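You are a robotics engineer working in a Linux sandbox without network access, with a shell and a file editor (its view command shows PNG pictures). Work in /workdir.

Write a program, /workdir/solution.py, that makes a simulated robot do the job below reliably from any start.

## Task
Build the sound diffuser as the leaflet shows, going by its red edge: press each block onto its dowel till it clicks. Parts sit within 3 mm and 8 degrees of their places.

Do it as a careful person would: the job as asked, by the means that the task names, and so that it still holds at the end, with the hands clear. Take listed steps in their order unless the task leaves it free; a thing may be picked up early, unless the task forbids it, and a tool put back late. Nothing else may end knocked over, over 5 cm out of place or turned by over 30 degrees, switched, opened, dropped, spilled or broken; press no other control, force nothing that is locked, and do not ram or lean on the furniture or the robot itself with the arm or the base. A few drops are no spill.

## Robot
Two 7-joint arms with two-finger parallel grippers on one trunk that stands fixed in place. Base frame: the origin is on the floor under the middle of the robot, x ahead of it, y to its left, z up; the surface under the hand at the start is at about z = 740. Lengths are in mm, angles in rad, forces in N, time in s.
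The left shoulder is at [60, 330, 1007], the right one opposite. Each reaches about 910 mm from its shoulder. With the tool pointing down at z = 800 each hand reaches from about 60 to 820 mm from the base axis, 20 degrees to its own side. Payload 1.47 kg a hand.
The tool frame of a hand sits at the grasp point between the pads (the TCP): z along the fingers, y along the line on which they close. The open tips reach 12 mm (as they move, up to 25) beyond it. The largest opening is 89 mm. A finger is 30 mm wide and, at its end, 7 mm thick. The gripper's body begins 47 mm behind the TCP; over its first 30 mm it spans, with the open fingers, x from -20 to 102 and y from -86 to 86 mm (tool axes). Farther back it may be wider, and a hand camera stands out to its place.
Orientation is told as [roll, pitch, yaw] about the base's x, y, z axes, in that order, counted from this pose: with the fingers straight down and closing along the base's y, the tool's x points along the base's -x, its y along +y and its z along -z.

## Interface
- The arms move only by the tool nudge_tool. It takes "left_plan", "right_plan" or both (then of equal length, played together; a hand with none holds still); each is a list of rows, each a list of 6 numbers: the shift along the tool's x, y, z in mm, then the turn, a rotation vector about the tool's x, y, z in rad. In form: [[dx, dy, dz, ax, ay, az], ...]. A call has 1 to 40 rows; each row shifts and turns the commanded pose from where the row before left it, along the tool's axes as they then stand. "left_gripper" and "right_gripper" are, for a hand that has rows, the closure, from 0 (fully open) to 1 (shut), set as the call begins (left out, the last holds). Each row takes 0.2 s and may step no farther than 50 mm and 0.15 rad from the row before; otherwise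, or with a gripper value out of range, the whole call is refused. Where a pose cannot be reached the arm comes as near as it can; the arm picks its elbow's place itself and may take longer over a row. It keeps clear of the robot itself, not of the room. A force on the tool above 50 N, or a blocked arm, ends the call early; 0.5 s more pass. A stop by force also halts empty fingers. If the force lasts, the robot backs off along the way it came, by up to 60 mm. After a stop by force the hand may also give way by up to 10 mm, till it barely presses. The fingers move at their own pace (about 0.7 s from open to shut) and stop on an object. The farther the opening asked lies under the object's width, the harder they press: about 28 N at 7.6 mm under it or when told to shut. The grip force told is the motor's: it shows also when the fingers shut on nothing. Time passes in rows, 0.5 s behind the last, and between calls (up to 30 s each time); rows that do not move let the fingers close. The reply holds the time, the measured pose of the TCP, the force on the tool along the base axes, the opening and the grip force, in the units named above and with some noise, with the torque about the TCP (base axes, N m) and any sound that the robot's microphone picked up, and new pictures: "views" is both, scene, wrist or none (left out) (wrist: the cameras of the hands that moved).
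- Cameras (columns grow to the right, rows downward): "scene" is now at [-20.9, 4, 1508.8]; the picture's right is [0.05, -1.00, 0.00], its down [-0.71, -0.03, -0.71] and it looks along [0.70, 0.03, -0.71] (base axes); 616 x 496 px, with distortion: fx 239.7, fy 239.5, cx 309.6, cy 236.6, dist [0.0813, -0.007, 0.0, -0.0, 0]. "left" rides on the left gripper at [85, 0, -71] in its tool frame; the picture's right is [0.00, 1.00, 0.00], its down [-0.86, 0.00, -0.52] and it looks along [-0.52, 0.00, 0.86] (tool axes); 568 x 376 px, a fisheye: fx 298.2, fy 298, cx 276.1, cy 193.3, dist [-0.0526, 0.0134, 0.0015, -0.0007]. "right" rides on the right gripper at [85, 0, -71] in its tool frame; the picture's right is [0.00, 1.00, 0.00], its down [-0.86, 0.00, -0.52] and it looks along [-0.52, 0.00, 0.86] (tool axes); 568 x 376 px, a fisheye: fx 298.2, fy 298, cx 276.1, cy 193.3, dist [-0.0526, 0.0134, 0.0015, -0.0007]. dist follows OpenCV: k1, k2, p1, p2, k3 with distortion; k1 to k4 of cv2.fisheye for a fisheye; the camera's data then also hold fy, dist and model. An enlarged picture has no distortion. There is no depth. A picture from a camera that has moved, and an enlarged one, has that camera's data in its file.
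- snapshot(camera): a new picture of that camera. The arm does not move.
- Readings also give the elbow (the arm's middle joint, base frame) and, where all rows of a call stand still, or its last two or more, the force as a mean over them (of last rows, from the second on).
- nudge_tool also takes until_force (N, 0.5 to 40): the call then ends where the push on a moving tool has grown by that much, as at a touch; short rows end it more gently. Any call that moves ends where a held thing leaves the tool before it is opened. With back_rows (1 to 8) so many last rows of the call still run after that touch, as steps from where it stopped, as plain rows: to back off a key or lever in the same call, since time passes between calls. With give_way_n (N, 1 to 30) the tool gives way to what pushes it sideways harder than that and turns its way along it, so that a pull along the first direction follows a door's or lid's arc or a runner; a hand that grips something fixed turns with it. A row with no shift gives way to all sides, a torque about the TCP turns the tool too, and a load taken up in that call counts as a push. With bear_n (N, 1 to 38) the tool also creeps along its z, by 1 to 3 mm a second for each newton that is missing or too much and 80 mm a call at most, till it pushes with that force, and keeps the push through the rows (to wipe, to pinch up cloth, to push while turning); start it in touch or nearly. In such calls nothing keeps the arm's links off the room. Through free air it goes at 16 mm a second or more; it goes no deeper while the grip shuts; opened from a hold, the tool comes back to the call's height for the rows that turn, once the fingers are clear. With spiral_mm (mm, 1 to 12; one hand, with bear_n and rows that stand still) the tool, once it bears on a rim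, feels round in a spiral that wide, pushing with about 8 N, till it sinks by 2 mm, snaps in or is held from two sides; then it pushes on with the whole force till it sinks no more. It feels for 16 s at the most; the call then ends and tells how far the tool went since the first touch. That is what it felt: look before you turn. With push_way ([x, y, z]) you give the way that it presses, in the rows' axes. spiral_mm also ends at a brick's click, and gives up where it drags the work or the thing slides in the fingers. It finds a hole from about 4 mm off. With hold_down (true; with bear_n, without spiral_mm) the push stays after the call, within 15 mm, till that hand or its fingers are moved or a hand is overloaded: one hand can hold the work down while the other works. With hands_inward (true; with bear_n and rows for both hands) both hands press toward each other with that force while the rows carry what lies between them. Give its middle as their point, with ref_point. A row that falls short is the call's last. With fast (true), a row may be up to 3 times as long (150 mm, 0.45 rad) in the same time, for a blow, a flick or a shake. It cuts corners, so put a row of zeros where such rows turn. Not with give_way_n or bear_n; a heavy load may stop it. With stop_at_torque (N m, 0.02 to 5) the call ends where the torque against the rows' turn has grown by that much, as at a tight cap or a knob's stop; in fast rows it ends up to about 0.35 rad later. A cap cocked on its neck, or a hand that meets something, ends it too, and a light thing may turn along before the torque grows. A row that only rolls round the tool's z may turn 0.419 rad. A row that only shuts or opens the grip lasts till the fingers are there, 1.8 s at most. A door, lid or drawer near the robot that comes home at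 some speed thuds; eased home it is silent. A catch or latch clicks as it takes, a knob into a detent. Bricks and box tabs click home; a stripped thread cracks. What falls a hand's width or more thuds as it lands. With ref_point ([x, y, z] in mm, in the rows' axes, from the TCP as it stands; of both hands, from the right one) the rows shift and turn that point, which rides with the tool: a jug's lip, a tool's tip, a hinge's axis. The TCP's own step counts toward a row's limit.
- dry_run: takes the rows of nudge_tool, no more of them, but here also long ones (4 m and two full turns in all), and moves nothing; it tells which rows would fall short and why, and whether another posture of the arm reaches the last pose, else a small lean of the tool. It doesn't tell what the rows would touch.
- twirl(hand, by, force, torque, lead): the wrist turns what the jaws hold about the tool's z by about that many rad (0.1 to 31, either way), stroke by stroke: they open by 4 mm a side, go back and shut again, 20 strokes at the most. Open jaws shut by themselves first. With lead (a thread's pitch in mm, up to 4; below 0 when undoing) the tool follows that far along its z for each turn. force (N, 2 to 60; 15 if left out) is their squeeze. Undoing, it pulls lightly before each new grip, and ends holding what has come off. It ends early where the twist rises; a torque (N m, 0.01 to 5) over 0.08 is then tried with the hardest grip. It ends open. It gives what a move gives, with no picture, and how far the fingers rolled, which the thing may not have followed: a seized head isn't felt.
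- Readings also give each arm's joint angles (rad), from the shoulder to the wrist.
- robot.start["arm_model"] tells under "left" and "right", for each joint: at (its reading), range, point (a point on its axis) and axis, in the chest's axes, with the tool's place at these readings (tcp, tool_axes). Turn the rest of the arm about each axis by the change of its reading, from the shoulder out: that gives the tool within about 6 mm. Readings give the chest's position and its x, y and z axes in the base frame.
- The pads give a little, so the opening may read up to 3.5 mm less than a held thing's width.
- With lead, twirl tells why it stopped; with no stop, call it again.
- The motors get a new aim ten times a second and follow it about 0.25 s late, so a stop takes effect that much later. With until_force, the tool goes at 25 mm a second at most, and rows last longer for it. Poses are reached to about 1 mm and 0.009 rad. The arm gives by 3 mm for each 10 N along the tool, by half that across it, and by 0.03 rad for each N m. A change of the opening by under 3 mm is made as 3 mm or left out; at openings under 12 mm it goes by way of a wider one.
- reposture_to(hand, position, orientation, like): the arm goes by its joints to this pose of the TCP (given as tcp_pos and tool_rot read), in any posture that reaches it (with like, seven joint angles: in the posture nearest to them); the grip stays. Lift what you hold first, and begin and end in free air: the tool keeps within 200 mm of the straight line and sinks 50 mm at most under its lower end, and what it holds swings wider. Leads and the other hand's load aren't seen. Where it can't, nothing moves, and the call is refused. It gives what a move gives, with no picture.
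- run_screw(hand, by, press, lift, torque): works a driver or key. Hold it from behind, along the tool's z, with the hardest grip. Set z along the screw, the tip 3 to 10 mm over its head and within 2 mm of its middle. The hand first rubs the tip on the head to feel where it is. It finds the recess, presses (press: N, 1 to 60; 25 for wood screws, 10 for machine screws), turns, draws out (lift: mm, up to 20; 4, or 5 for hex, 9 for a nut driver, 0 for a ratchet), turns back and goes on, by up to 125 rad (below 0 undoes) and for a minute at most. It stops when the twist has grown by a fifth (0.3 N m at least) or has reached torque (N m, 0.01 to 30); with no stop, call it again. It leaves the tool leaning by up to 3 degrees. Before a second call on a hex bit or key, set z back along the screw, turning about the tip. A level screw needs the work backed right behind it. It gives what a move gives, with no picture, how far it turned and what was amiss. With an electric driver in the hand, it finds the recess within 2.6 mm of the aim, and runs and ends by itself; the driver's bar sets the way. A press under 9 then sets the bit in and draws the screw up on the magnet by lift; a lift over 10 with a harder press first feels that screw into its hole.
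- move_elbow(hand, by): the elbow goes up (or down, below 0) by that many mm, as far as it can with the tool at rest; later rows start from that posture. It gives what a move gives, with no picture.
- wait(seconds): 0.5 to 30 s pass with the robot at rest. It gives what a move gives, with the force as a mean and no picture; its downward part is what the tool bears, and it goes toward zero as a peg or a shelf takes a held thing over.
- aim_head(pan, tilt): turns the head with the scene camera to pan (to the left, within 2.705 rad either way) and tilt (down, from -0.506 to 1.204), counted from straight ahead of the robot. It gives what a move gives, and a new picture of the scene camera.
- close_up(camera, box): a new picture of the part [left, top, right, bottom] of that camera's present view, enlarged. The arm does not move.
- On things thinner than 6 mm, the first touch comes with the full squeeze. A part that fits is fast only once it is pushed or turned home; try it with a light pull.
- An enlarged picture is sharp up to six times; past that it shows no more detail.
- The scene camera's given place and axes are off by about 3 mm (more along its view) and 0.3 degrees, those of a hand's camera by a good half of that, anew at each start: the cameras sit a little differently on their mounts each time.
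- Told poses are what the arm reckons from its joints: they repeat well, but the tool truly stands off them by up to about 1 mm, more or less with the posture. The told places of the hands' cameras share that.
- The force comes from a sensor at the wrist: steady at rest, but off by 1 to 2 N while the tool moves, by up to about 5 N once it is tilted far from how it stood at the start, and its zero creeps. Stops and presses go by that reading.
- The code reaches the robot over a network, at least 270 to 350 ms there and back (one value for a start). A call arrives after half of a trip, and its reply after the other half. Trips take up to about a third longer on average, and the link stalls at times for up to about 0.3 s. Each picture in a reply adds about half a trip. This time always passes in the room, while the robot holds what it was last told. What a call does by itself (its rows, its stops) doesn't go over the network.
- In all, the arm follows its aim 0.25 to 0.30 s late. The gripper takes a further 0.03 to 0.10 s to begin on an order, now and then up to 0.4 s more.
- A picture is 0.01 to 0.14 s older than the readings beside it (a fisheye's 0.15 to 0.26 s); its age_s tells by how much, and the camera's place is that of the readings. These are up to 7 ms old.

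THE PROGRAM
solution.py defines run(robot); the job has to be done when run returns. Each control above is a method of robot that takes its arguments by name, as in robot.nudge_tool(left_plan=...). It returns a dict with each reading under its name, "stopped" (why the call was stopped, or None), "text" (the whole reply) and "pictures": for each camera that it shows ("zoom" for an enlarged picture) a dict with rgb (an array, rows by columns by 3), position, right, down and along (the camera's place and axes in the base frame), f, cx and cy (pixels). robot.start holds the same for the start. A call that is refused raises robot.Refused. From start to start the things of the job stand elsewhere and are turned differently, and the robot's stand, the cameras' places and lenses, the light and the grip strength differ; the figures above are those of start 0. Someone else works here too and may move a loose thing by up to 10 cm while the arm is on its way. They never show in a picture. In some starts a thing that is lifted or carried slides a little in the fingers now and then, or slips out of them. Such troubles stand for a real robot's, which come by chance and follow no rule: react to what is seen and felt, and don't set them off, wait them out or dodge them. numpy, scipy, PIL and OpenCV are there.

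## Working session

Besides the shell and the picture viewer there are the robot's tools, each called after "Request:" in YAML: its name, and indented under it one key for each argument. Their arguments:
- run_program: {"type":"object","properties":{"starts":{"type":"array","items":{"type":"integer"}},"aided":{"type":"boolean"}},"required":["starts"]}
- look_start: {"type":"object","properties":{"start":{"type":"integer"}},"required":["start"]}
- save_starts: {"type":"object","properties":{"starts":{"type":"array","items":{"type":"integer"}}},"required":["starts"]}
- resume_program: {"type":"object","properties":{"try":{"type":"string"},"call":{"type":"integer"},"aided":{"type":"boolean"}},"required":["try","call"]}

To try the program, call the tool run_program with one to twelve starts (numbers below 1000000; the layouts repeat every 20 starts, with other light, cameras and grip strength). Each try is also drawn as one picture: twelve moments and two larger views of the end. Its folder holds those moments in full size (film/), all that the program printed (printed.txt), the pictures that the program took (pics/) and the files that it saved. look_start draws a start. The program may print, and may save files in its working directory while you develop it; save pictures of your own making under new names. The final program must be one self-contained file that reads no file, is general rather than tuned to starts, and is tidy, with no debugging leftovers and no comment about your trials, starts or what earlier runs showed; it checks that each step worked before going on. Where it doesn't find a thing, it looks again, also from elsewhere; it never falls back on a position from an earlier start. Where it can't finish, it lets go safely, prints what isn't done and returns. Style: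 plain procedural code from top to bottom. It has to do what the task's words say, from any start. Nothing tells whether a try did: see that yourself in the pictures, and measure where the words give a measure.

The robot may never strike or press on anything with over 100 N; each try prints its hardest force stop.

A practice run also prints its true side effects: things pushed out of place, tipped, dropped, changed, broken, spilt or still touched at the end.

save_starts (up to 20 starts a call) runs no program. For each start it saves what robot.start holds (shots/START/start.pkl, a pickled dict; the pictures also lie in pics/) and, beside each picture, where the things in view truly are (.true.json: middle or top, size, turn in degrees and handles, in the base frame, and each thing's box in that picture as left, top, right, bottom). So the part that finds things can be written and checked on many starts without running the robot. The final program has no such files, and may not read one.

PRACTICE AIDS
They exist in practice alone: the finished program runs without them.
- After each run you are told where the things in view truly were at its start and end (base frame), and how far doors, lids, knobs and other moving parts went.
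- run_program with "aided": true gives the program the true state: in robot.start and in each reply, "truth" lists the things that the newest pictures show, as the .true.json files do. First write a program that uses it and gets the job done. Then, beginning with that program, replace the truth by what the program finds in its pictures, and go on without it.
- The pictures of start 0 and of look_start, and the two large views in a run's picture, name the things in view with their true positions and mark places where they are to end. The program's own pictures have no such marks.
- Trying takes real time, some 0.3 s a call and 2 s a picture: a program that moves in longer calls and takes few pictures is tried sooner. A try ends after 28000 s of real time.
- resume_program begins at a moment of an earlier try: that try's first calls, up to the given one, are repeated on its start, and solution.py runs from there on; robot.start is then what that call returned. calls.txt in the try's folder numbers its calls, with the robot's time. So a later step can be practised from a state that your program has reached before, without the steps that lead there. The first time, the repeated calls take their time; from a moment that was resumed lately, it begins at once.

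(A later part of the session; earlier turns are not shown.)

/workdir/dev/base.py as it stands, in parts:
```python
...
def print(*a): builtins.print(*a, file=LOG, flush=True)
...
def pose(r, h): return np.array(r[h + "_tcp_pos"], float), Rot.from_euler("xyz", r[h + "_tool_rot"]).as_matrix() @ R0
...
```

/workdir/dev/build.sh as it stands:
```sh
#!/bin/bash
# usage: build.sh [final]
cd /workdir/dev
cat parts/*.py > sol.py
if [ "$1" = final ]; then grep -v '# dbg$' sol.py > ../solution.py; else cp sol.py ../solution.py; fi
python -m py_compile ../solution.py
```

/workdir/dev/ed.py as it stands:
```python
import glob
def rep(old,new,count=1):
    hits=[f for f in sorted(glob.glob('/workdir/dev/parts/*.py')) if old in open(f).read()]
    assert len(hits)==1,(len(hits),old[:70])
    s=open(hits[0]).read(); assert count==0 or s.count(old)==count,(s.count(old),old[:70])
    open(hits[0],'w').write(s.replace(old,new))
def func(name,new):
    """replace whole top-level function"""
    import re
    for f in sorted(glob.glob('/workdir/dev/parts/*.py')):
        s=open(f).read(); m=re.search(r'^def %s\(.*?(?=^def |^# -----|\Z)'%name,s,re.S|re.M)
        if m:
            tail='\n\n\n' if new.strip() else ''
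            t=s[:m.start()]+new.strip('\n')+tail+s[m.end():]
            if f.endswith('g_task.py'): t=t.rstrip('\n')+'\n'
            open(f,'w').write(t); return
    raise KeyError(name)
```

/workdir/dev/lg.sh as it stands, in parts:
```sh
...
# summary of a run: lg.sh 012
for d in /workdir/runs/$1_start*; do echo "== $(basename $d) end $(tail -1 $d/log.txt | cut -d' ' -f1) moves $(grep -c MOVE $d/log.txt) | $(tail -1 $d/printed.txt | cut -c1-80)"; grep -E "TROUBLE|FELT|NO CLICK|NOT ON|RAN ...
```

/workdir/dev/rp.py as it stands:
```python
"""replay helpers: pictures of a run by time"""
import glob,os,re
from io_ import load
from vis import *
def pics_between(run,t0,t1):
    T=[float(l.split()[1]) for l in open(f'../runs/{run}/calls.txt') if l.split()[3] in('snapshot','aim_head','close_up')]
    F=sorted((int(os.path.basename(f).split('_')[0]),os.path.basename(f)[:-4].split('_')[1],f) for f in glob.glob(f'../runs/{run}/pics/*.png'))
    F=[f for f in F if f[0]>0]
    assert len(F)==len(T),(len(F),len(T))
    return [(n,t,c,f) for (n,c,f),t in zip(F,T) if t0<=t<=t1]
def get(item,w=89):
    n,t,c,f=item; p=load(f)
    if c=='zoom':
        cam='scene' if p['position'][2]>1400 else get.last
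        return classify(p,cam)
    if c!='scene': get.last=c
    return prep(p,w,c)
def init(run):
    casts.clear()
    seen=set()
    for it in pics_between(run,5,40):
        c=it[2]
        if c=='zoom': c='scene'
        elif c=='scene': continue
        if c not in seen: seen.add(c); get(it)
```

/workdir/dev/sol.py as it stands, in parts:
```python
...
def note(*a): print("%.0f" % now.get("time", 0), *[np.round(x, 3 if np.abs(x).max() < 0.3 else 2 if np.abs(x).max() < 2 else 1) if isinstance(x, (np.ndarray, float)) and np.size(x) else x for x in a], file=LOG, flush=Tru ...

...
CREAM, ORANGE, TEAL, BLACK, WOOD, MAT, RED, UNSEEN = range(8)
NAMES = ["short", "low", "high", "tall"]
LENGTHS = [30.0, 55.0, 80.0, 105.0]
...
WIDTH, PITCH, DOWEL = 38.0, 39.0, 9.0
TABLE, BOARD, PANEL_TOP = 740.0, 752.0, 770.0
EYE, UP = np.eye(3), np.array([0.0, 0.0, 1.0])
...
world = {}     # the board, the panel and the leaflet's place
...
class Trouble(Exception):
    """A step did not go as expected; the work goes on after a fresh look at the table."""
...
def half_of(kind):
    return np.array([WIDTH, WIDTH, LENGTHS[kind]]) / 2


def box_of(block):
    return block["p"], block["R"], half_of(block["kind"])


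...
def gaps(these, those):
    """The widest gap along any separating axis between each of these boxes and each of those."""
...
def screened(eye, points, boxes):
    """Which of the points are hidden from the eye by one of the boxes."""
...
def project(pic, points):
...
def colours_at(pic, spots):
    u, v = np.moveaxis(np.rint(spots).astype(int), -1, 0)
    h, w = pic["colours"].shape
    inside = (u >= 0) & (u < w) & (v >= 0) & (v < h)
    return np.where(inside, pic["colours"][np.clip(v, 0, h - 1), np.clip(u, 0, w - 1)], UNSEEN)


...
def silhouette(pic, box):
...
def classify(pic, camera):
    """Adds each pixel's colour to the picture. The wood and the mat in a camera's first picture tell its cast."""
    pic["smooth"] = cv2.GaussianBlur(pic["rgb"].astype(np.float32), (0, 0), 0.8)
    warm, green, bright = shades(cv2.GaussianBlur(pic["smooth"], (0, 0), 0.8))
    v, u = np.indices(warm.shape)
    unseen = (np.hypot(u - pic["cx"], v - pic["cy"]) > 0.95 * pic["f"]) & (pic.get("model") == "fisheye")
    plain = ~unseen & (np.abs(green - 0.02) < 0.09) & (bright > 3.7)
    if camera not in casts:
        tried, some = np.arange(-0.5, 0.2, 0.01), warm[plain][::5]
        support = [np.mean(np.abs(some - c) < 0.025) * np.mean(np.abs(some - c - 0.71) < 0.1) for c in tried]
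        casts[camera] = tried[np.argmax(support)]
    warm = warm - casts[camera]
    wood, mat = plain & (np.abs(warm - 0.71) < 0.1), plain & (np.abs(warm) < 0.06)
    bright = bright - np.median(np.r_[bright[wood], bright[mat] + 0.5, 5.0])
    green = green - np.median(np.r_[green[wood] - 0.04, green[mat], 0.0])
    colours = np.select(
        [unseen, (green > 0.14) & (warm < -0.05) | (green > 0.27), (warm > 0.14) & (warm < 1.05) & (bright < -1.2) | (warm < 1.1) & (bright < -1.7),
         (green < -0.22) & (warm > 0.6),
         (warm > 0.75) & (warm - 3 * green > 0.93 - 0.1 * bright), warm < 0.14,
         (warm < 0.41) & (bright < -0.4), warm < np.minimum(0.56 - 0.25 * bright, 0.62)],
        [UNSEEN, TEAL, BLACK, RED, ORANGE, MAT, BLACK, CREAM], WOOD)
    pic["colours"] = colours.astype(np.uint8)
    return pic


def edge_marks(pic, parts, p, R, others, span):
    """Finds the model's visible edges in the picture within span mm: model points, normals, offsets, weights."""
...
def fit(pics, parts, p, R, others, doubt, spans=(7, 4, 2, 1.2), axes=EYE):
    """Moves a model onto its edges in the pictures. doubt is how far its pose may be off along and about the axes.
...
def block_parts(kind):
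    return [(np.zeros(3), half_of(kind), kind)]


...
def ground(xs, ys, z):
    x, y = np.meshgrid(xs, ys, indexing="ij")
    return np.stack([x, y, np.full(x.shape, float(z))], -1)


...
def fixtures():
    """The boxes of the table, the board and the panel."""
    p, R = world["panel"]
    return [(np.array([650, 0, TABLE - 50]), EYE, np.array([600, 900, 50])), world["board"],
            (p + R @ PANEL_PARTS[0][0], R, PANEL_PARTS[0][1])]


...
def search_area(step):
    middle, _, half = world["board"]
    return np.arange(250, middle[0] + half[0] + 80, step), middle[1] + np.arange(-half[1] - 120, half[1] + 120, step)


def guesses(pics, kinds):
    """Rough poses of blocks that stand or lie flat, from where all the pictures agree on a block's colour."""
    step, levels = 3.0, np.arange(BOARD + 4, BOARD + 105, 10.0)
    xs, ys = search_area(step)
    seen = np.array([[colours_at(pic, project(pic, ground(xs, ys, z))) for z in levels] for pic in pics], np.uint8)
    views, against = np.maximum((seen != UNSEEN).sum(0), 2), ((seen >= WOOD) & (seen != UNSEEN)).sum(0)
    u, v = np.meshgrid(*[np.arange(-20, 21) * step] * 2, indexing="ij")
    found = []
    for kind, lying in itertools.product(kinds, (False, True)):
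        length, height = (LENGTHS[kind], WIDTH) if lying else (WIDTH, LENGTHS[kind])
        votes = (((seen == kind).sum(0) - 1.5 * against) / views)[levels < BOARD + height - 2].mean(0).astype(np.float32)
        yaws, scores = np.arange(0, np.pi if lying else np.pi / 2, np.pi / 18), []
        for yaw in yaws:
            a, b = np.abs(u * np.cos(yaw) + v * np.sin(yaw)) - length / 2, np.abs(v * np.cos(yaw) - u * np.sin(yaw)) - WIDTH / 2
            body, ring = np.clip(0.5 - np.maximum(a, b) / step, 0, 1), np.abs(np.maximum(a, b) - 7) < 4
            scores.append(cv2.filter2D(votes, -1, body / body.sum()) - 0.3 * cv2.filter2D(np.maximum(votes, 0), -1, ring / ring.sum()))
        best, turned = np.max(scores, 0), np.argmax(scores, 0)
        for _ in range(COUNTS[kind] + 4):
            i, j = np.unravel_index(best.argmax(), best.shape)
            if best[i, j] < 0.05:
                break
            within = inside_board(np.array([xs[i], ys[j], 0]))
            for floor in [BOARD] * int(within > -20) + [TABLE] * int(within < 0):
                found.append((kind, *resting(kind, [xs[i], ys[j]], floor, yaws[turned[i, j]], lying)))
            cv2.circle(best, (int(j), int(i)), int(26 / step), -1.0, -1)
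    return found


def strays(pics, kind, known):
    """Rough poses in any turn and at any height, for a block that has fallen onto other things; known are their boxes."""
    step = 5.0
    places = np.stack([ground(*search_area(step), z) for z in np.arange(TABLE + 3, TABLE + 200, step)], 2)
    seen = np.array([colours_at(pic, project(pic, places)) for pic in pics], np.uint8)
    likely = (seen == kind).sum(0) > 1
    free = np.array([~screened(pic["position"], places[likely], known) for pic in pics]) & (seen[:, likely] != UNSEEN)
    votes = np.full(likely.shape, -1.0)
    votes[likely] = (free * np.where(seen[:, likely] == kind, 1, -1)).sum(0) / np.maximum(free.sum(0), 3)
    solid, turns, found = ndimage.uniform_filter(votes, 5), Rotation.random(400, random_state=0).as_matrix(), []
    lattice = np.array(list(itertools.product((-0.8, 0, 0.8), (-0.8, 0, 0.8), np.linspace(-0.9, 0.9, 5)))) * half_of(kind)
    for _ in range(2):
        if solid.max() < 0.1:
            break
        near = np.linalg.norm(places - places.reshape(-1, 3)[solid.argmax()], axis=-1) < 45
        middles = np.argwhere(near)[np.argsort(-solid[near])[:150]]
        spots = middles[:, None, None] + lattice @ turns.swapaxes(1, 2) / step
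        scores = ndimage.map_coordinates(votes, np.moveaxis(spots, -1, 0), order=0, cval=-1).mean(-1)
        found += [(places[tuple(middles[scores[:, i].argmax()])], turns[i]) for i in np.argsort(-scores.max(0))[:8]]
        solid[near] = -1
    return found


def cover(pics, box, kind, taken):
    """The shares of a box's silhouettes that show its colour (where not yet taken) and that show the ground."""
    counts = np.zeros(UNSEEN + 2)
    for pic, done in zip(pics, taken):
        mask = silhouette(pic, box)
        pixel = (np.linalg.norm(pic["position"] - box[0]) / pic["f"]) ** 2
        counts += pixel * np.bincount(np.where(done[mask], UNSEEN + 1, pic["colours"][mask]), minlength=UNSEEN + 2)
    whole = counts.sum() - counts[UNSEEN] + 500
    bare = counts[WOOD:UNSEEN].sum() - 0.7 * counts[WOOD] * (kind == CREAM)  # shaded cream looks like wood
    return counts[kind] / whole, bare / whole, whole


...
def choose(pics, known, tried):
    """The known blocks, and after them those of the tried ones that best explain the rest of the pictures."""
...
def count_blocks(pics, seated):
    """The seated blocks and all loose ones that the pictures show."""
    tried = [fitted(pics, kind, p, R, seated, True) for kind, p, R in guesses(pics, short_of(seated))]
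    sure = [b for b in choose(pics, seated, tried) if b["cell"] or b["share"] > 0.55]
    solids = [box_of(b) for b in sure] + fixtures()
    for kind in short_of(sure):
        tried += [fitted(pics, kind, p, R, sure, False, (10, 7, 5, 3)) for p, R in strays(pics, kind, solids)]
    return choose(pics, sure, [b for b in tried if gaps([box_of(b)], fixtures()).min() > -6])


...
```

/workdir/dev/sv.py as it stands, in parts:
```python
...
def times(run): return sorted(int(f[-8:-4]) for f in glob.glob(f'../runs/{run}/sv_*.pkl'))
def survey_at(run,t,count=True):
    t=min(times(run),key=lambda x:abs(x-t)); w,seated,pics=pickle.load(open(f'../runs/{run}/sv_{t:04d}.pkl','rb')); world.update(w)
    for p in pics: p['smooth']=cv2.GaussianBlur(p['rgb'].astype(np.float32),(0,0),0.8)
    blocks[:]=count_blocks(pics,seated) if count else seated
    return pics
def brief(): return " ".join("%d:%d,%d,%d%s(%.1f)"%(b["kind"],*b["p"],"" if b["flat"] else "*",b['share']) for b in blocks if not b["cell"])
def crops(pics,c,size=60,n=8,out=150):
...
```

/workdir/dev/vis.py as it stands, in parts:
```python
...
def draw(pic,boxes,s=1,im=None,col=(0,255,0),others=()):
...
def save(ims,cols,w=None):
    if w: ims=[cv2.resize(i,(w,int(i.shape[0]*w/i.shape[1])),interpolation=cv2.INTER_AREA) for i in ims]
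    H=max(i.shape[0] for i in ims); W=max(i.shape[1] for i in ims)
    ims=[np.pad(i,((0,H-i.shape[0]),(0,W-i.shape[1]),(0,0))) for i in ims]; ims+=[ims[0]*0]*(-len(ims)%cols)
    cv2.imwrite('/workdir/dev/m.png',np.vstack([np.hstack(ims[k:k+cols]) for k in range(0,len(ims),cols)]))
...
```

```bash
cd /workdir/dev; cat > e1.py <<'EOF'
from ed import *
func("strays",'''
def strays(pics, kind, solids):
    """Rough poses in any turn and at any height, for a block that has fallen onto other things."""
    step = 5.0
    places = np.stack([ground(*search_area(step), z) for z in np.arange(TABLE + 3, TABLE + 200, step)], 2)
    seen = np.array([colours_at(pic, project(pic, places)) for pic in pics], np.uint8)
    likely = ((seen == kind).sum(0) > 1) & (places[..., 2] < TABLE + 330 - np.linalg.norm(places - world["panel"][0], axis=-1).clip(0, 240))
    free = np.array([~screened(pic["position"], places[likely], solids) for pic in pics]) & (seen[:, likely] != UNSEEN)
    votes = np.full(likely.shape, -1.0)
    votes[likely] = (free * np.where(seen[:, likely] == kind, 1, -1)).sum(0) / np.maximum(free.sum(0), 3)
    dense, turns = ndimage.uniform_filter(np.maximum(votes, 0), 5), Rotation.random(400, random_state=0).as_matrix()
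    lattice, found = np.array(list(itertools.product(np.linspace(-0.85, 0.85, 4), repeat=3))), []
    for _ in range(3):
        if dense.max() < 0.15:
            break
        away = np.linalg.norm(places - places.reshape(-1, 3)[dense.argmax()], axis=-1)
        middles, poses = np.argwhere(away < 20 + LENGTHS[kind] / 5), []
        for R in turns:
            p, _, half = lit_part((np.zeros(3), R, half_of(kind)), kind)
            spots = middles[:, None] + (p + (lattice * half) @ R.T) / step
            scores = ndimage.map_coordinates(votes, np.moveaxis(spots, -1, 0), order=0, cval=-1).mean(-1)
            poses.append((scores.max(), places[tuple(middles[scores.argmax()])], R))
        found += [pose[1:] for pose in sorted(poses, key=lambda pose: -pose[0])[:12] if pose[0] > 0.2]
        dense[away < 45] = 0
    return found
''')
rep('''def strays(pics''','''def lit_part(box, kind):
    """The part of a block that surely shows its colour: of a cream one only the top, as its shaded sides look like wood."""
    p, R, half = box
    top = EYE[np.abs(R[2]).argmax()] * (kind == CREAM)
    return p + R @ (top * np.sign(R[2]) * half), R, half * (1 - top)


def strays(pics''')
rep('''        mask = silhouette(pic, box)
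        pixel =''','''        mask = silhouette(pic, box) & ((pic["colours"] != WOOD) | silhouette(pic, lit_part(box, kind)))
        pixel =''')
rep('''    bare = counts[WOOD:UNSEEN].sum() - 0.7 * counts[WOOD] * (kind == CREAM)  # shaded cream looks like wood
    return counts[kind] / whole, bare / whole, whole''','''    return counts[kind] / whole, counts[WOOD:UNSEEN].sum() / whole, whole''')
rep('''        votes = (((seen == kind).sum(0) - 1.5 * against) / views)''','''        shaded = 1.3 * (seen == WOOD).sum(0) if kind == CREAM else 0
        votes = (((seen == kind).sum(0) - 1.5 * against + shaded) / views)''')
rep('''    green = green - np.median(np.r_[green[wood] - 0.04, green[mat], 0.0])
''','''    green = green - np.median(np.r_[green[wood] - 0.04, green[mat], 0.0])
    pale = np.median(np.r_[warm[wood], 0.73]) - 0.14 - 0.25 * np.maximum(bright, 0)
''')
rep("warm < np.minimum(0.56 - 0.25 * bright, 0.62)]","warm < pale]")
rep('''    return choose(pics, sure, [b for b in tried if gaps([box_of(b)], fixtures()).min() > -6])''','''    return choose(pics, sure, [b for b in tried if -6 < gaps([box_of(b)], solids).min() < DOWEL + 3])''')
EOF
python e1.py; ./build.sh; python - <<'EOF'
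import re
s=open('sv.py').read()
s=s.replace("    for p in pics: p['smooth']=cv2.GaussianBlur(p['rgb'].astype(np.float32),(0,0),0.8)\n","""    init(run); import vis
    for i,p in enumerate(pics):
        old=p['colours']; classify(p,'scene' if i<3 else 'left' if i<3+(len(pics)-3)//2 else 'right'); p['colours'][old==UNSEEN]=UNSEEN
""")
open('sv.py','w').write(s)
EOF
cat > t_drop.py <<'EOF'
from sv import *
import sys
cases=[]
for d in sorted(glob.glob(f'../runs/{sys.argv[1]}_start*')):
    run=os.path.basename(d); L=open(d+'/log.txt').read().split('\n'); kind=None
    for l in L:
        if 'MOVE' in l: kind=int(l.split()[2])
        if 'DROP' in l:
            T=[x for x in times(run) if x>float(l.split()[0])]
            if T: cases.append((run,T[0],kind))
ims=[]
for n,(run,t,kind) in list(enumerate(cases))[int(sys.argv[2]):int(sys.argv[3])]:
    t0=time.time(); pics=survey_at(run,t); B=[b for b in blocks if not b['cell'] and b['kind']==kind]
    print(n,run,t,kind,len(blocks),'%.0fs'%(time.time()-t0),[x for x in brief().split() if x[0]==str(kind) or '*' in x])
    b=min(B,key=lambda b:np.linalg.norm(b['p']-world['panel'][0])-300*(not b['flat'])) if B else None
    c=crops(pics,b['p'] if b and len(blocks)==15 else world['panel'][0],60 if b and len(blocks)==15 else 130,3,140); im=np.hstack([x[:140] for x in c]); cv2.putText(im,str(n),(3,20),0,.7,(0,255,255),2); ims.append(im)
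save(ims,3); print(len(cases))
EOF
rm m.png; timeout 570 python t_drop.py 014 0 27
```

```text
0 014_start10 324 1 15 3s ['1:721,-36,770(0.8)', '1:561,-188,771(0.9)', '1:697,-371,771(0.9)', '1:699,277,770(0.7)']
1 014_start10 548 1 15 8s ['1:722,-36,770(0.8)', '1:699,278,770(0.6)', '1:539,9,793*(0.8)']
2 014_start10 837 1 15 3s ['1:467,-91,758(0.8)']
3 014_start10 1339 3 15 1s ['3:658,-216,771(0.9)', '3:802,45,771(0.9)', '3:757,228,771(1.0)']
4 014_start10 1638 3 15 1s ['3:327,3,792(0.7)']
5 014_start10 1738 3 15 1s ['3:361,-130,759(1.0)']
6 014_start11 83 0 15 5s ['0:607,-312,767(0.7)', '0:612,200,767(0.6)', '0:485,89,758(0.7)']
7 014_start11 660 1 15 4s ['1:621,183,771(0.9)', '1:728,-360,770(0.9)', '1:655,104,770(0.6)']
8 014_start11 1255 1 15 4s ['1:439,-255,759(0.8)']
9 014_start11 1530 2 15 3s ['2:688,-179,771(0.8)', '2:722,195,771(0.8)', '2:847,48,758(0.6)']
10 014_start11 4162 3 15 7s ['3:359,-293,759(0.9)', '2:847,44,765*(0.8)']
11 014_start13 112 0 15 8s ['0:606,-276,766(0.6)', '0:597,188,767(0.7)', '0:564,-50,793*(0.8)']
12 014_start14 331 1 15 8s ['1:581,134,770(0.9)', '1:649,130,779(0.9)', '1:691,313,770(0.7)']
13 014_start15 190 0 15 15s ['0:901,251,755(0.4)']
14 014_start15 4251 2 15 6s ['2:376,-145,758(0.7)']
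15 014_start16 78 0 15 8s ['0:592,375,766(0.7)', '0:606,313,766(0.7)', '0:650,208,766(0.5)']
16 014_start16 747 1 15 4s ['1:585,232,770(0.6)', '1:467,46,759(0.6)', '1:653,382,770(0.8)']
17 014_start16 1525 1 15 6s ['1:586,231,770(0.7)', '1:466,357,758(0.8)']
18 014_start16 2756 3 15 7s ['3:772,-32,771(0.8)', '3:746,-112,770(0.7)', '3:799,216,771(0.7)', '3:400,-113,792(0.7)']
19 014_start17 642 2 15 3s ['2:743,-110,771(0.8)', '2:465,33,758(1.0)']
20 014_start4 76 0 15 5s ['0:794,-7,767(0.6)', '0:605,-268,766(0.6)', '0:563,185,767(0.6)']
21 014_start4 1087 2 15 2s ['2:365,-457,758(1.0)']
22 014_start4 1421 2 15 10s ['2:871,-475,796*(0.4)']
23 014_start5 76 0 15 8s ['0:587,-190,766(0.7)', '0:249,-421,759(0.6)', '0:604,120,785*(0.8)']
24 014_start5 632 0 15 20s ['0:632,117,790*(0.7)']
25 014_start5 1424 3 15 2s ['3:808,117,770(0.8)', '3:780,-172,770(0.8)', '3:793,320,770(0.7)']
26 014_start5 1829 3 15 1s ['3:469,57,758(0.8)']
31
```

View /workdir/dev/m.png

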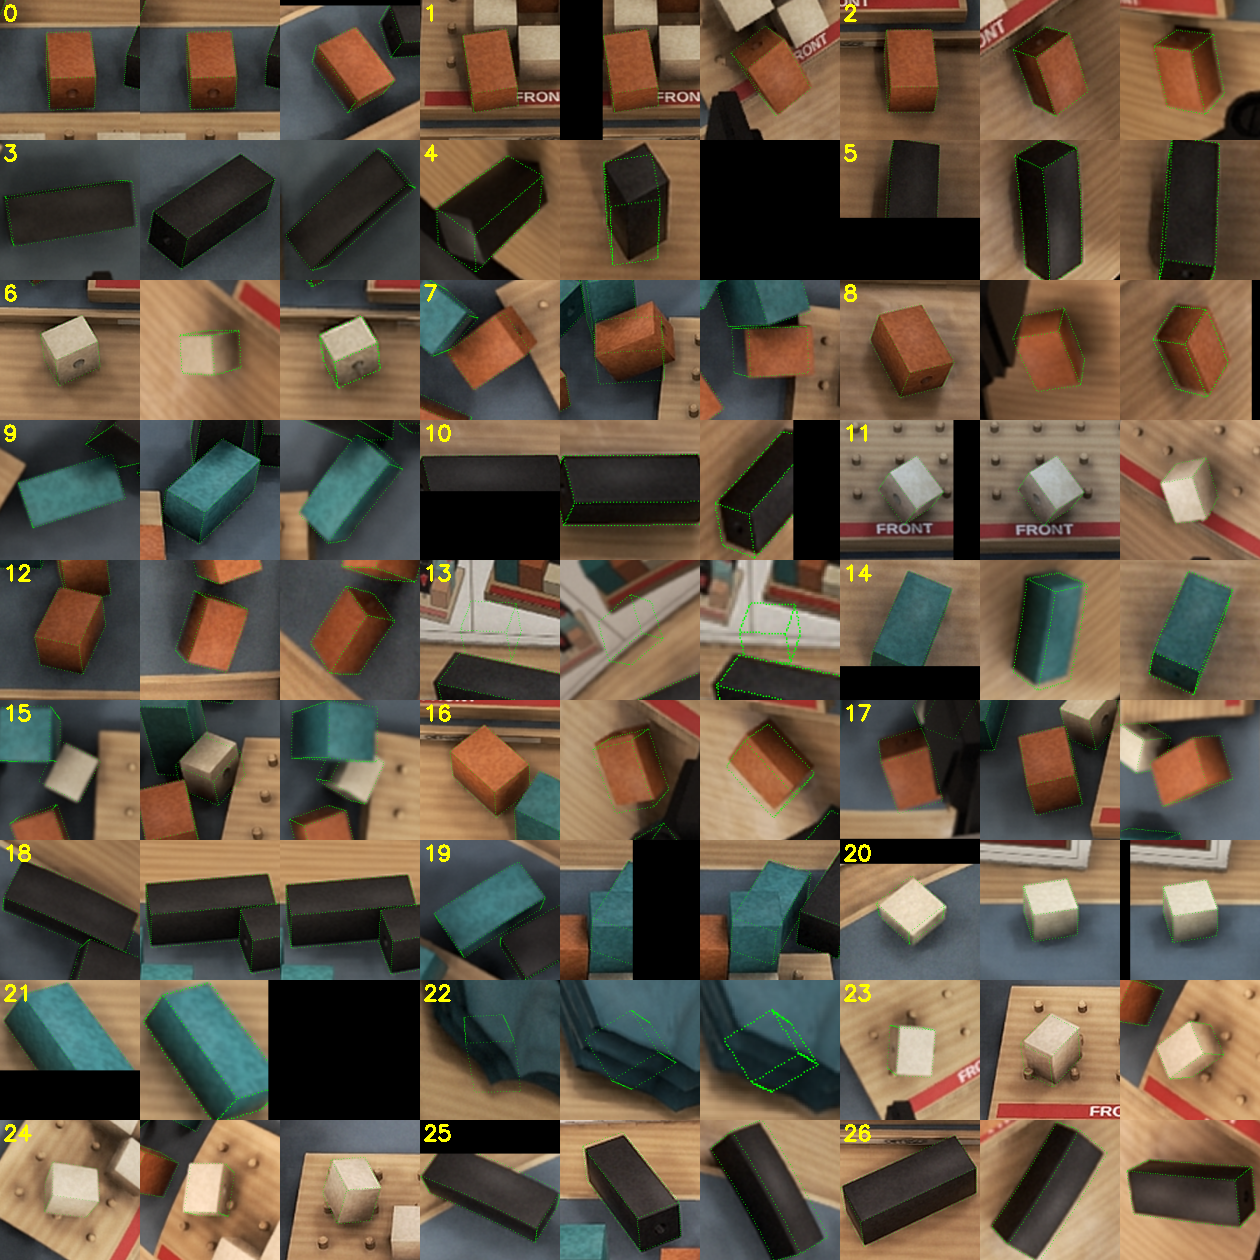

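```bash
cd /workdir/runs; for s in 15 16; do grep -B3 "not where it was" 014_start$s/log.txt | grep -E "MOVE|refresh" | cut -c1-75 | paste - - | awk 'NR%3==1' | head -8; done; cd ../dev; cat > t_rf.py <<'EOF'
from sv import *
ims=[]
for a in sys.argv[1:]:
    run,t=a.split(':'); t=float(t); T=[x for x in times(run) if x<t][-1]; survey_at(run,T)
    it=[i for i in pics_between(run,t-3,t+1) if i[2] in('left','right')][-1]; p=get(it,56)
    ims+=[draw(p,[box_of(b) for b in blocks]),PAL[p['colours']]]
save(ims,4,330)
EOF
```

```text
433 MOVE 1 [686 291 771] [-0.8 -0.6 -0. ] known stand left 2.3 tilt 20 lean	437    refresh [-0.19 -0.53 -0.  ] 0.48 0.73 0.056
2104 MOVE 2 [416 110 759] [-1.  0.  0.]  lay left 1.14 tilt 10 lean 0 end 0	2106    refresh [ 6.6  1.1 -0. ] 0.38 0.65 0.107
2306 MOVE 2 [422 111 759] [ 1.  0. -0.]  lay right 1.52 tilt 10 lean 0 end 	2323    refresh [ 2.1  0.5 -0. ] 0.38 0.67 0.089
194    refresh [-0.1 -2.2 -0. ] 0.5 0.75 0.036	267 MOVE 1 [587 232 771] [1.  0.3 0. ]  lay left 2.6 tilt 10 lean 0 end 0 r
441    refresh [-2.3 -4.5 -0. ] 0.45 0.71 0.046	488 MOVE 1 [587 232 771] [ 1.   0.3 -0. ]  lay left 2.7 tilt 10 lean 0 end 
1687 MOVE 1 [587 233 771] [0.9 0.3 0. ]  lay left 7.3 tilt 12 lean -12 end 	1700    refresh [ 0.4 -4.9 -0. ] 0.48 0.73 0.028
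1892 MOVE 1 [587 232 771] [0.9 0.3 0. ]  lay left 7.3 tilt 12 lean -12 end 	1904    refresh [ 0.2 -4.1 -0. ] 0.48 0.74 0.027
2485    refresh [-1.72  0.86 -0.  ] 0.45 0.69 0.086	2552    refresh [-3.5  1.6 -0. ] 0.37 0.67 0.098
3256    refresh [-0. -3. -0.] 0.48 0.73 0.028	3355    refresh [ 0.193  0.14  -0.   ] 0.5 0.75 0.044
4399    refresh [-2.4  2.4 -0. ] 0.42 0.66 0.125	4471    refresh [-3.4  1.5 -0. ] 0.39 0.67 0.131
```

```bash
cd /workdir/dev; rm m.png; python t_rf.py 014_start15:437 014_start15:2106 014_start16:194 014_start16:1700 014_start16:2552 014_start16:3256
```

```text
(no output)
```

View /workdir/dev/m.png

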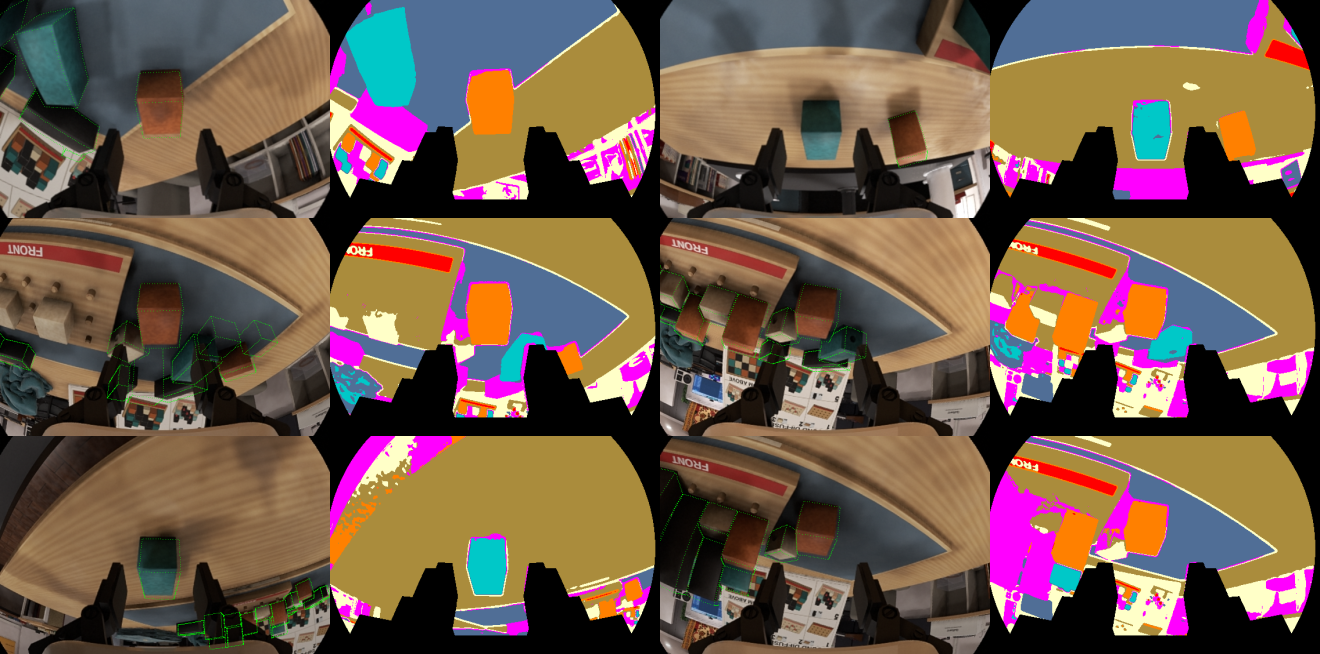

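```bash
cd /workdir/dev; cat > t_rf2.py <<'EOF'
from sv import *
np.set_printoptions(precision=2)
ims=[]
for a in sys.argv[1:]:
    run,t=a.split(':'); t=float(t); T=[x for x in times(run) if x<t][-1]; survey_at(run,T)
    it=[i for i in pics_between(run,t-3,t+1) if i[2] in('left','right')][-1]; pic=get(it,56)
    b=min([b for b in blocks if not b['cell']],key=lambda b:np.linalg.norm(project(pic,b['p'])-[276,170]))
    around=[box_of(o) for o in blocks if o is not b]
    p,R,share=fit([pic],block_parts(b['kind']),b['p'],b['R'],around,[6,6,0,0,0,.15],(9,5,3,2))
    m=edge_marks(pic,block_parts(b['kind']),p,R,around,2); m=m[m[:,8]>0]; miss=(project(pic,p+m[:,:3]@R.T)*m[:,3:5]).sum(1)-m[:,5]
    print(a,'%.2f'%share,'scale %.1f'%m[0,7],'w>.1 %.2f'%np.mean(m[:,6]>.1),'w>0 %.2f'%np.mean(m[:,6]>0),'miss',np.percentile(miss[m[:,6]>.1],[10,50,90]), 'free z: %.2f'%fit([pic],block_parts(b['kind']),b['p'],b['R'],around,[6,6,3,.02,.02,.15],(9,5,3,2))[2])
    u,v=np.rint(project(pic,p)).astype(int); im=draw(pic,[(p,R,half_of(b['kind']))],2)[2*v-140:2*v+140,2*u-130:2*u+130]; ims.append(cv2.convertScaleAbs(im,alpha=1.6))
save(ims,5)
EOF
rm m.png; python t_rf2.py 014_start15:437 014_start15:2106 014_start16:194 014_start16:1700 014_start16:2552
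```

```text
014_start15:437 0.50 scale 1.9 w>.1 0.95 w>0 0.98 miss [-0.03  2.22  3.25] free z: 1.00
014_start15:2106 0.71 scale 1.4 w>.1 0.98 w>0 0.98 miss [-0.1   0.31  1.96] free z: 0.94
014_start16:194 0.35 scale 1.9 w>.1 0.65 w>0 0.82 miss [-0.06  0.19  3.38] free z: 1.00
014_start16:1700 0.48 scale 1.7 w>.1 0.63 w>0 0.73 miss [-0.26  0.16  3.18] free z: 1.00
014_start16:2552 0.45 scale 1.6 w>.1 0.61 w>0 0.72 miss [-0.22  0.91  2.75] free z: 1.00
```

View /workdir/dev/m.png

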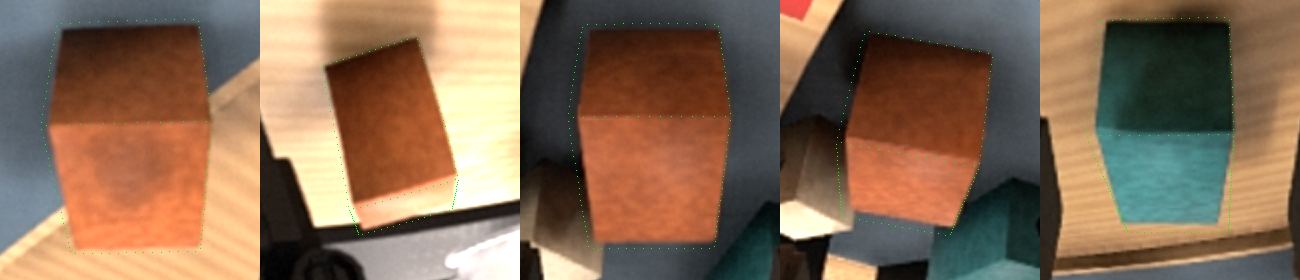

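```bash
cd /workdir/dev; cat > e1.py <<'EOF'
from ed import *
func("refresh",'''
def refresh(pic, block):
    """Corrects the poses of a block and of its neighbours by a picture from close by.

    The camera's place is least sure along its view, so each block is put back to its height along the line of sight."""
    for other in sorted(blocks, key=lambda b: b is not block):
        if not other["cell"] and np.linalg.norm(other["p"] - block["p"]) < 130:
            around, tilt = [box_of(b) for b in blocks if b is not other], 0.06 * (not other["flat"])
            p, R, share = fit([pic], block_parts(other["kind"]), other["p"], other["R"], around, [6, 6, 2.5, tilt, tilt, 0.15], (9, 5, 3, 2))
            own, bare, _ = cover([pic], (p, R, half_of(other["kind"])), other["kind"], [pic["colours"] == UNSEEN])
            sight, sunk = p - pic["position"], other["p"][2] - p[2]
            if other is block: note("   refresh", p - other["p"], float(share), float(own), float(bare))  # dbg
            if abs(sunk) < 7 and (share > 0.5 and bare < 0.15 or share > 0.75 and own > 0.25):
                other["p"], other["R"] = p + sight * sunk / min(sight[2], -60), R
            elif other is block:
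                raise Trouble(f"a {NAMES[block['kind']]} block is not where it was")
''')
EOF
python e1.py; cd ../runs; f(){ grep -B$3 -m$4 "$2" 014_start$1/log.txt | grep -v -E "travel|survey|refresh|hole" | cut -c1-135 | sed 's/cpu.*//; s/the commanded pose.*//'; echo; }; f 14 "held thing left the tool; the commanded pose is now the measured one$" 7 2; f 14 "not seen" 6 2; f 14 "no place" 6 2; f 10 "stopped: None" 5 1;  f 8 "did not come down" 7 1; f 13 "did not come down" 7 1
```

```text
1530    grip [-0.24 -0.31 -0.24] [-0.001] 1.0 38.1 27.9
1534    set down [ 0.3 -0.  -2.5]
1537 MOVE 2 [ 410 -110  759] [1. 0. 0.] known lay left 0.6 tilt 0 lean 0 end 0 room 9.0 open 56 None 
1549      reply: stopped in row 3 (left hand): the held thing left the tool; 
1549 TROUBLE the left hand was stopped: stopped in row 3 (left hand): the held thing left the tool; 
--
1731    grip [ 0.2  -0.17  0.35] [-0.002] 1.0 38.1 27.9
1736    set down [ 0.1 -0.3 -3. ]
1739 MOVE 2 [351   0 759] [1. 0. 0.] known lay left 0.85 tilt 0 lean 0 end 0 room 9.0 open 56 None 
1752      reply: stopped in row 3 (left hand): the held thing left the tool; 
1752 TROUBLE the left hand was stopped: stopped in row 3 (left hand): the held thing left the tool; 

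1910    grip [ 0.8  0.  -2.3] [0.001] 0.98 38.1 28.3
1913    grip [ 0.39 -1.05  0.5 ] [0.001] 1.0 38.1 28.0
1913    panel [-0.34 -1.06  1.37] [-0.001] 0.87
1919    lowered to 1.72 [55, 80, 0, 30] [-0.65  0.26  1.72] [-1.2 -0.1  0. ]
1921    pushed 1.72 [0.41 0.52] [-1.6 -0.2  1.1] []
1921 TROUBLE the block is not seen in the fingers
--
2039    grip ODD [ 8.2 -0.  -4.1] [0.232] 0.49 38.1 27.3
2039    NOT ON 6.9
2042    grip ODD [-7.5 -0.5  2.2] [-0.244] 0.9 38.1 27.5
2042    panel [-0.1  0.4  2.2] [-0.001] 0.86
2049    lowered to 3.3 [55, 80, 0, 30] [-0.4 -0.2  3.3] [-1.3 -0.2  0.7]
2051    pushed 3.2 [0.51 0.47] [-1.2 -0.3  1.4] []
2051 TROUBLE the block is not seen in the fingers

2642 MOVE 3 [ 439 -100  759] [-0.4  0.9 -0. ] known lay right 2.8 tilt 30 lean 0 end 0 room 3.0 open 48 None 
2660    grip [-1.9 -1.4 -2.9] [-0.011] 0.85 38.1 27.5
2660 TROUBLE there is no place for the block as it sits in the fingers
--
2752 MOVE 3 [ 442 -107  759] [-0.4  0.9 -0. ] known lay right 4.5 tilt 40 lean 0 end 0 room 2.7 open 48 None 
2776    grip [-0.17 -0.62 -1.98] [0.031] 0.96 38.1 27.9
2776 TROUBLE there is no place for the block as it sits in the fingers

1604    grip [ 0.1  -0.29  0.39] [0.] 0.98 38.1 27.8
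1609 DROP
1610 TROUBLE the left hand was stopped: None

1114    grip ODD [-0.3  0.9 21.3] [0.31] 0.81 38.1 27.8
1120    grip [-0.32 -0.52  0.53] [-0.013] 0.89 38.1 27.9
1125    grip ODD [ -0.4  -0.8 -18.2] [-0.264] 0.93 38.1 28.4
1125    set down [ 8.1 12.3  3.1]
1125 TROUBLE a block did not come down on the table

639    grip [-0.9  0.8  2.2] [0.] 0.97 38.1 27.1
644    grip [ 0.33 -0.01 -0.59] [-0.] 0.97 38.1 27.8
649    grip ODD [-0.1 -0.  -6.8] [-0.006] 0.97 38.1 28.0
649    set down [ 0.11  0.36 -1.33]
649 TROUBLE a block did not come down on the table
```

```bash
cd /workdir/dev; python - <<'EOF'
from sv import *
import re
ims=[];n=0
for d in sorted(glob.glob('../runs/01[34]_start*')):
    run=os.path.basename(d); L=open(d+'/log.txt').read().split('\n'); G=[l for l in L if ' grip ' in l]
    for i,l in enumerate(L):
        if 'grip ODD' in l:
            x=[float(v) for v in re.findall(r'-?\d+\.?\d*(?:e-?\d+)?',l)]
            if max(map(abs,x[1:4]))>5.5:
                prev=L[i-1].split()[1]; nxt=G[G.index(l)+1] if G.index(l)+1<len(G) else ''
                print(n,run[1:3],run[9:],int(x[0]),prev,x[1:6],'next',re.findall(r'-?\d+\.?\d*',nxt)[:6]); n+=1
EOF
```

```text
0 13 22 892 pushed [4.3, 0.1, -14.2, -0.298, 0.61] next ['895', '-4.8', '-0.4', '13.9', '0.29', '0.92']
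1 13 22 895 NOT [-4.8, -0.4, 13.9, 0.29, 0.92] next ['904', '-1.53', '0.03', '0.34', '-0.049', '0.63']
2 13 26 133 pushed [-7.8, 1.1, 6.4, -0.071, 0.76] next ['158', '-0.88', '0.27', '0.08', '0.009', '1.0']
3 13 38 1246 pushed [8.8, -0.0, -3.7, 0.217, 0.53] next ['1249', '-8.8', '0.3', '0.7', '-0.193', '0.92']
4 13 38 1249 NOT [-8.8, 0.3, 0.7, -0.193, 0.92] next ['1258', '8.3', '-0.3', '-0.2', '0.2', '0.53']
5 13 38 1258 pushed [8.3, -0.3, -0.2, 0.2, 0.53] next ['1261', '-7.8', '0.3', '0.5', '-0.204', '0.96']
6 13 38 1261 NOT [-7.8, 0.3, 0.5, -0.204, 0.96] next ['1269', '7.7', '-0.2', '-0.6', '0.202', '0.54']
7 13 38 1269 pushed [7.7, -0.2, -0.6, 0.202, 0.54] next ['1272', '-7.7', '0.', '0.5', '-0.2', '0.97']
8 13 38 1272 NOT [-7.7, 0.0, 0.5, -0.2, 0.97] next ['1278', '-0.9', '-0.9', '3.1', '-0.023', '0.98']
9 13 38 1378 pushed [7.7, -0.2, -3.9, 0.197, 0.5] next ['1381', '-7.6', '-0.3', '3.5', '-0.191', '0.96']
10 13 38 1381 NOT [-7.6, -0.3, 3.5, -0.191, 0.96] next ['1389', '8.', '0.', '-3.3', '0.195', '0.53']
11 13 38 1389 pushed [8.0, 0.0, -3.3, 0.195, 0.53] next ['1392', '-5.5', '0.1', '1.5', '-0.121', '0.94']
12 13 38 1417 pushed [5.6, -0.0, -2.3, 0.139, 0.52] next []
13 14 11 3366 hole [-8.8, -1.1, 4.3, 0.003, 0.8] next ['3370', '5.5', '-1.1', '-4.5', '-0.193', '0.81']
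14 14 13 649 grip [-0.1, -0.0, -6.8, -0.006, 0.97] next ['652', '0.74', '-0.43', '-0.42', '-0.004', '1.0']
15 14 13 1422 travel [-2.8, -0.3, 5.8, 0.017, 0.94] next ['1444', '-0.45', '1.14', '0.73', '0.001', '0.98']
16 14 14 2039 pushed [8.2, -0.0, -4.1, 0.232, 0.49] next ['2042', '-7.5', '-0.5', '2.2', '-0.244', '0.9']
17 14 14 2042 NOT [-7.5, -0.5, 2.2, -0.244, 0.9] next ['2058', '-1.29', '0.72', '1.91', '0.007', '0.98']
18 14 14 2260 pushed [7.9, 0.5, -3.8, 0.243, 0.49] next ['2263', '-8.2', '-0.3', '3.7', '-0.251', '0.91']
19 14 14 2263 NOT [-8.2, -0.3, 3.7, -0.251, 0.91] next ['2270', '0.031', '-0.001', '-0.094', '-0.002', '0.45']
20 14 15 2529 pushed [-7.7, 0.0, -1.8, -0.204, 0.62] next ['2568', '-1.8', '-1.58', '1.06', '-0.008', '0.91']
21 14 16 612 refresh [-5.7, -1.4, 6.7, -0.013, 0.88] next ['619', '0.16', '1.27', '1.28', '0.009', '0.99']
22 14 16 642 hole [-1.3, -0.4, 5.7, 0.002, 0.94] next ['646', '-1.62', '-0.3', '0.32', '-0.004', '0.99']
23 14 16 718 hole [-2.8, -0.0, 5.7, -0.0, 0.97] next ['939', '-2.6', '-0.3', '2.3', '0.009', '0.99']
24 14 16 1148 refresh [-2.8, -0.7, 7.1, -0.001, 0.89] next ['1157', '-2.2', '-0.2', '1.1', '-0.004', '0.99']
25 14 16 1362 refresh [-1.1, 0.1, 7.7, 0.182, 0.94] next ['1367', '-1.', '-0.5', '-5.2', '-0.183', '0.98']
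26 14 16 2075 refresh [-0.7, 0.0, 6.9, -0.018, 0.95] next ['2079', '-0.1', '-0.4', '5.1', '-0.032', '0.95']
27 14 16 3106 refresh [-1.3, -0.6, 6.7, 0.002, 0.89] next ['3117', '1.1', '0.8', '2.5', '-0.06', '0.89']
28 14 16 3715 hole [-2.6, -0.0, 6.0, -0.009, 0.97] next ['3717', '-0.9', '-1.23', '1.26', '0.003', '0.96']
29 14 16 3737 hole [-2.1, -0.4, 6.2, -0.006, 0.97] next ['3740', '-0.74', '0.19', '0.18', '-0.', '0.98']
30 14 16 3760 hole [-2.0, -0.1, 5.7, -0.006, 0.98] next ['3762', '-0.8', '-0.15', '0.53', '0.003', '0.98']
31 14 16 3782 hole [-2.6, -0.3, 6.0, -0.003, 0.96] next ['3785', '-0.47', '-0.31', '0.7', '-0.003', '1.0']
32 14 16 4086 hole [-2.6, -0.6, 5.8, -0.004, 0.97] next ['4089', '-0.81', '0.51', '0.12', '0.001', '1.0']
33 14 16 4110 hole [-3.0, -0.1, 6.0, -0.007, 0.97] next ['4113', '-0.', '-0.53', '0.52', '0.005', '1.0']
34 14 17 139 pushed [-2.1, 0.6, -14.8, 0.223, 0.76] next ['142', '3.8', '-0.5', '13.8', '-0.218', '0.94']
35 14 17 142 NOT [3.8, -0.5, 13.8, -0.218, 0.94] next ['148', '-1.06', '0.35', '1.92', '-0.144', '0.75']
36 14 17 1186 pushed [-1.5, 0.9, -8.8, -0.251, 0.6] next ['1189', '1.2', '-1.', '7.7', '0.236', '0.95']
37 14 17 1189 NOT [1.2, -1.0, 7.7, 0.236, 0.95] next ['1226', '0.45', '0.08', '-0.38', '-0.005', '0.93']
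38 14 3 964 pushed [-2.4, 0.4, -7.6, -0.248, 0.64] next ['967', '2.5', '-0.5', '6.7', '0.236', '0.93']
39 14 3 967 NOT [2.5, -0.5, 6.7, 0.236, 0.93] next ['976', '-2.3', '-0.1', '-0.8', '-0.278', '0.74']
40 14 4 1687 FELT [8.3, 0.5, -6.4, 0.224, 0.5] next ['1690', '-8.6', '-0.5', '3.6', '-0.249', '0.93']
41 14 4 1690 NOT [-8.6, -0.5, 3.6, -0.249, 0.93] next ['1739', '-7.3', '0.3', '-3.4', '-0.197', '0.9']
42 14 4 1739 FELT [-7.3, 0.3, -3.4, -0.197, 0.9] next ['1741', '-0.02', '0.17', '-0.46', '-0.005', '0.9']
43 14 4 1998 FELT [-6.4, 0.0, -3.5, -0.187, 0.91] next ['1999', '-0.054', '0.221', '-0.248', '-0.02', '0.85']
44 14 4 2186 FELT [-6.3, -0.2, -4.0, -0.182, 0.91] next ['2188', '-0.07', '0.08', '-0.67', '0.', '0.92']
45 14 4 2238 FELT [-6.0, -0.4, -5.5, -0.232, 0.91] next ['2240', '-0.69', '-0.06', '0.25', '-0.001', '0.84']
46 14 4 2289 FELT [-5.8, 0.2, -7.3, -0.254, 0.94] next ['2291', '0.5', '-0.54', '-0.37', '-0.001', '1.0']
47 14 4 2421 FELT [-6.0, 0.3, -3.9, -0.172, 0.85] next ['2423', '0.1', '-0.39', '0.', '0.001', '0.95']
48 14 4 2520 FELT [-6.8, -0.2, -5.3, -0.231, 0.94] next ['2522', '0.27', '0.35', '-0.28', '0.002', '0.95']
49 14 4 2990 FELT [-6.5, 0.1, -2.7, -0.177, 0.95] next ['2992', '0.43', '0.36', '-1.23', '-0.009', '0.86']
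50 14 4 3042 FELT [-7.8, -0.5, -3.9, -0.215, 0.9] next ['3044', '0.74', '0.05', '-0.54', '0.', '0.88']
51 14 4 3089 FELT [-3.0, 0.3, -7.3, -0.208, 0.9] next ['3091', '-0.281', '-0.053', '0.174', '-0.003', '0.99']
52 14 4 3242 FELT [-8.5, -0.3, -1.3, -0.187, 0.89] next ['3244', '0.26', '0.33', '-1.47', '-0.019', '0.86']
53 14 4 3480 pushed [8.1, 0.4, -4.2, 0.217, 0.49] next ['3483', '-7.3', '-0.2', '3.5', '-0.185', '0.89']
54 14 4 3483 NOT [-7.3, -0.2, 3.5, -0.185, 0.89] next ['3531', '-5.1', '0.1', '-1.7', '-0.153', '0.84']
55 14 5 665 refresh [-2.2, -0.8, 6.4, 0.217, 0.97] next ['670', '0.87', '-0.11', '-0.79', '0.011', '1.0']
56 14 5 1951 pushed [9.1, 0.2, -5.0, 0.259, 0.8] next ['1954', '-8.5', '-0.1', '2.2', '-0.263', '0.94']
57 14 5 1954 NOT [-8.5, -0.1, 2.2, -0.263, 0.94] next []
58 14 7 268 hole [-0.1, -0.6, 6.3, -0.196, 0.56] next ['273', '-11.', '-1.5', '4.6', '0.268', '0.59']
59 14 7 273 travel [-11.0, -1.5, 4.6, 0.268, 0.59] next ['631', '-1.9', '-1.3', '2.2', '-0.009', '0.87']
60 14 8 1114 refresh [-0.3, 0.9, 21.3, 0.31, 0.81] next ['1120', '-0.32', '-0.52', '0.53', '-0.013', '0.89']
61 14 8 1125 grip [-0.4, -0.8, -18.2, -0.264, 0.93] next ['1138', '-0.73', '-0.04', '-1.2', '-0.002', '0.98']
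```

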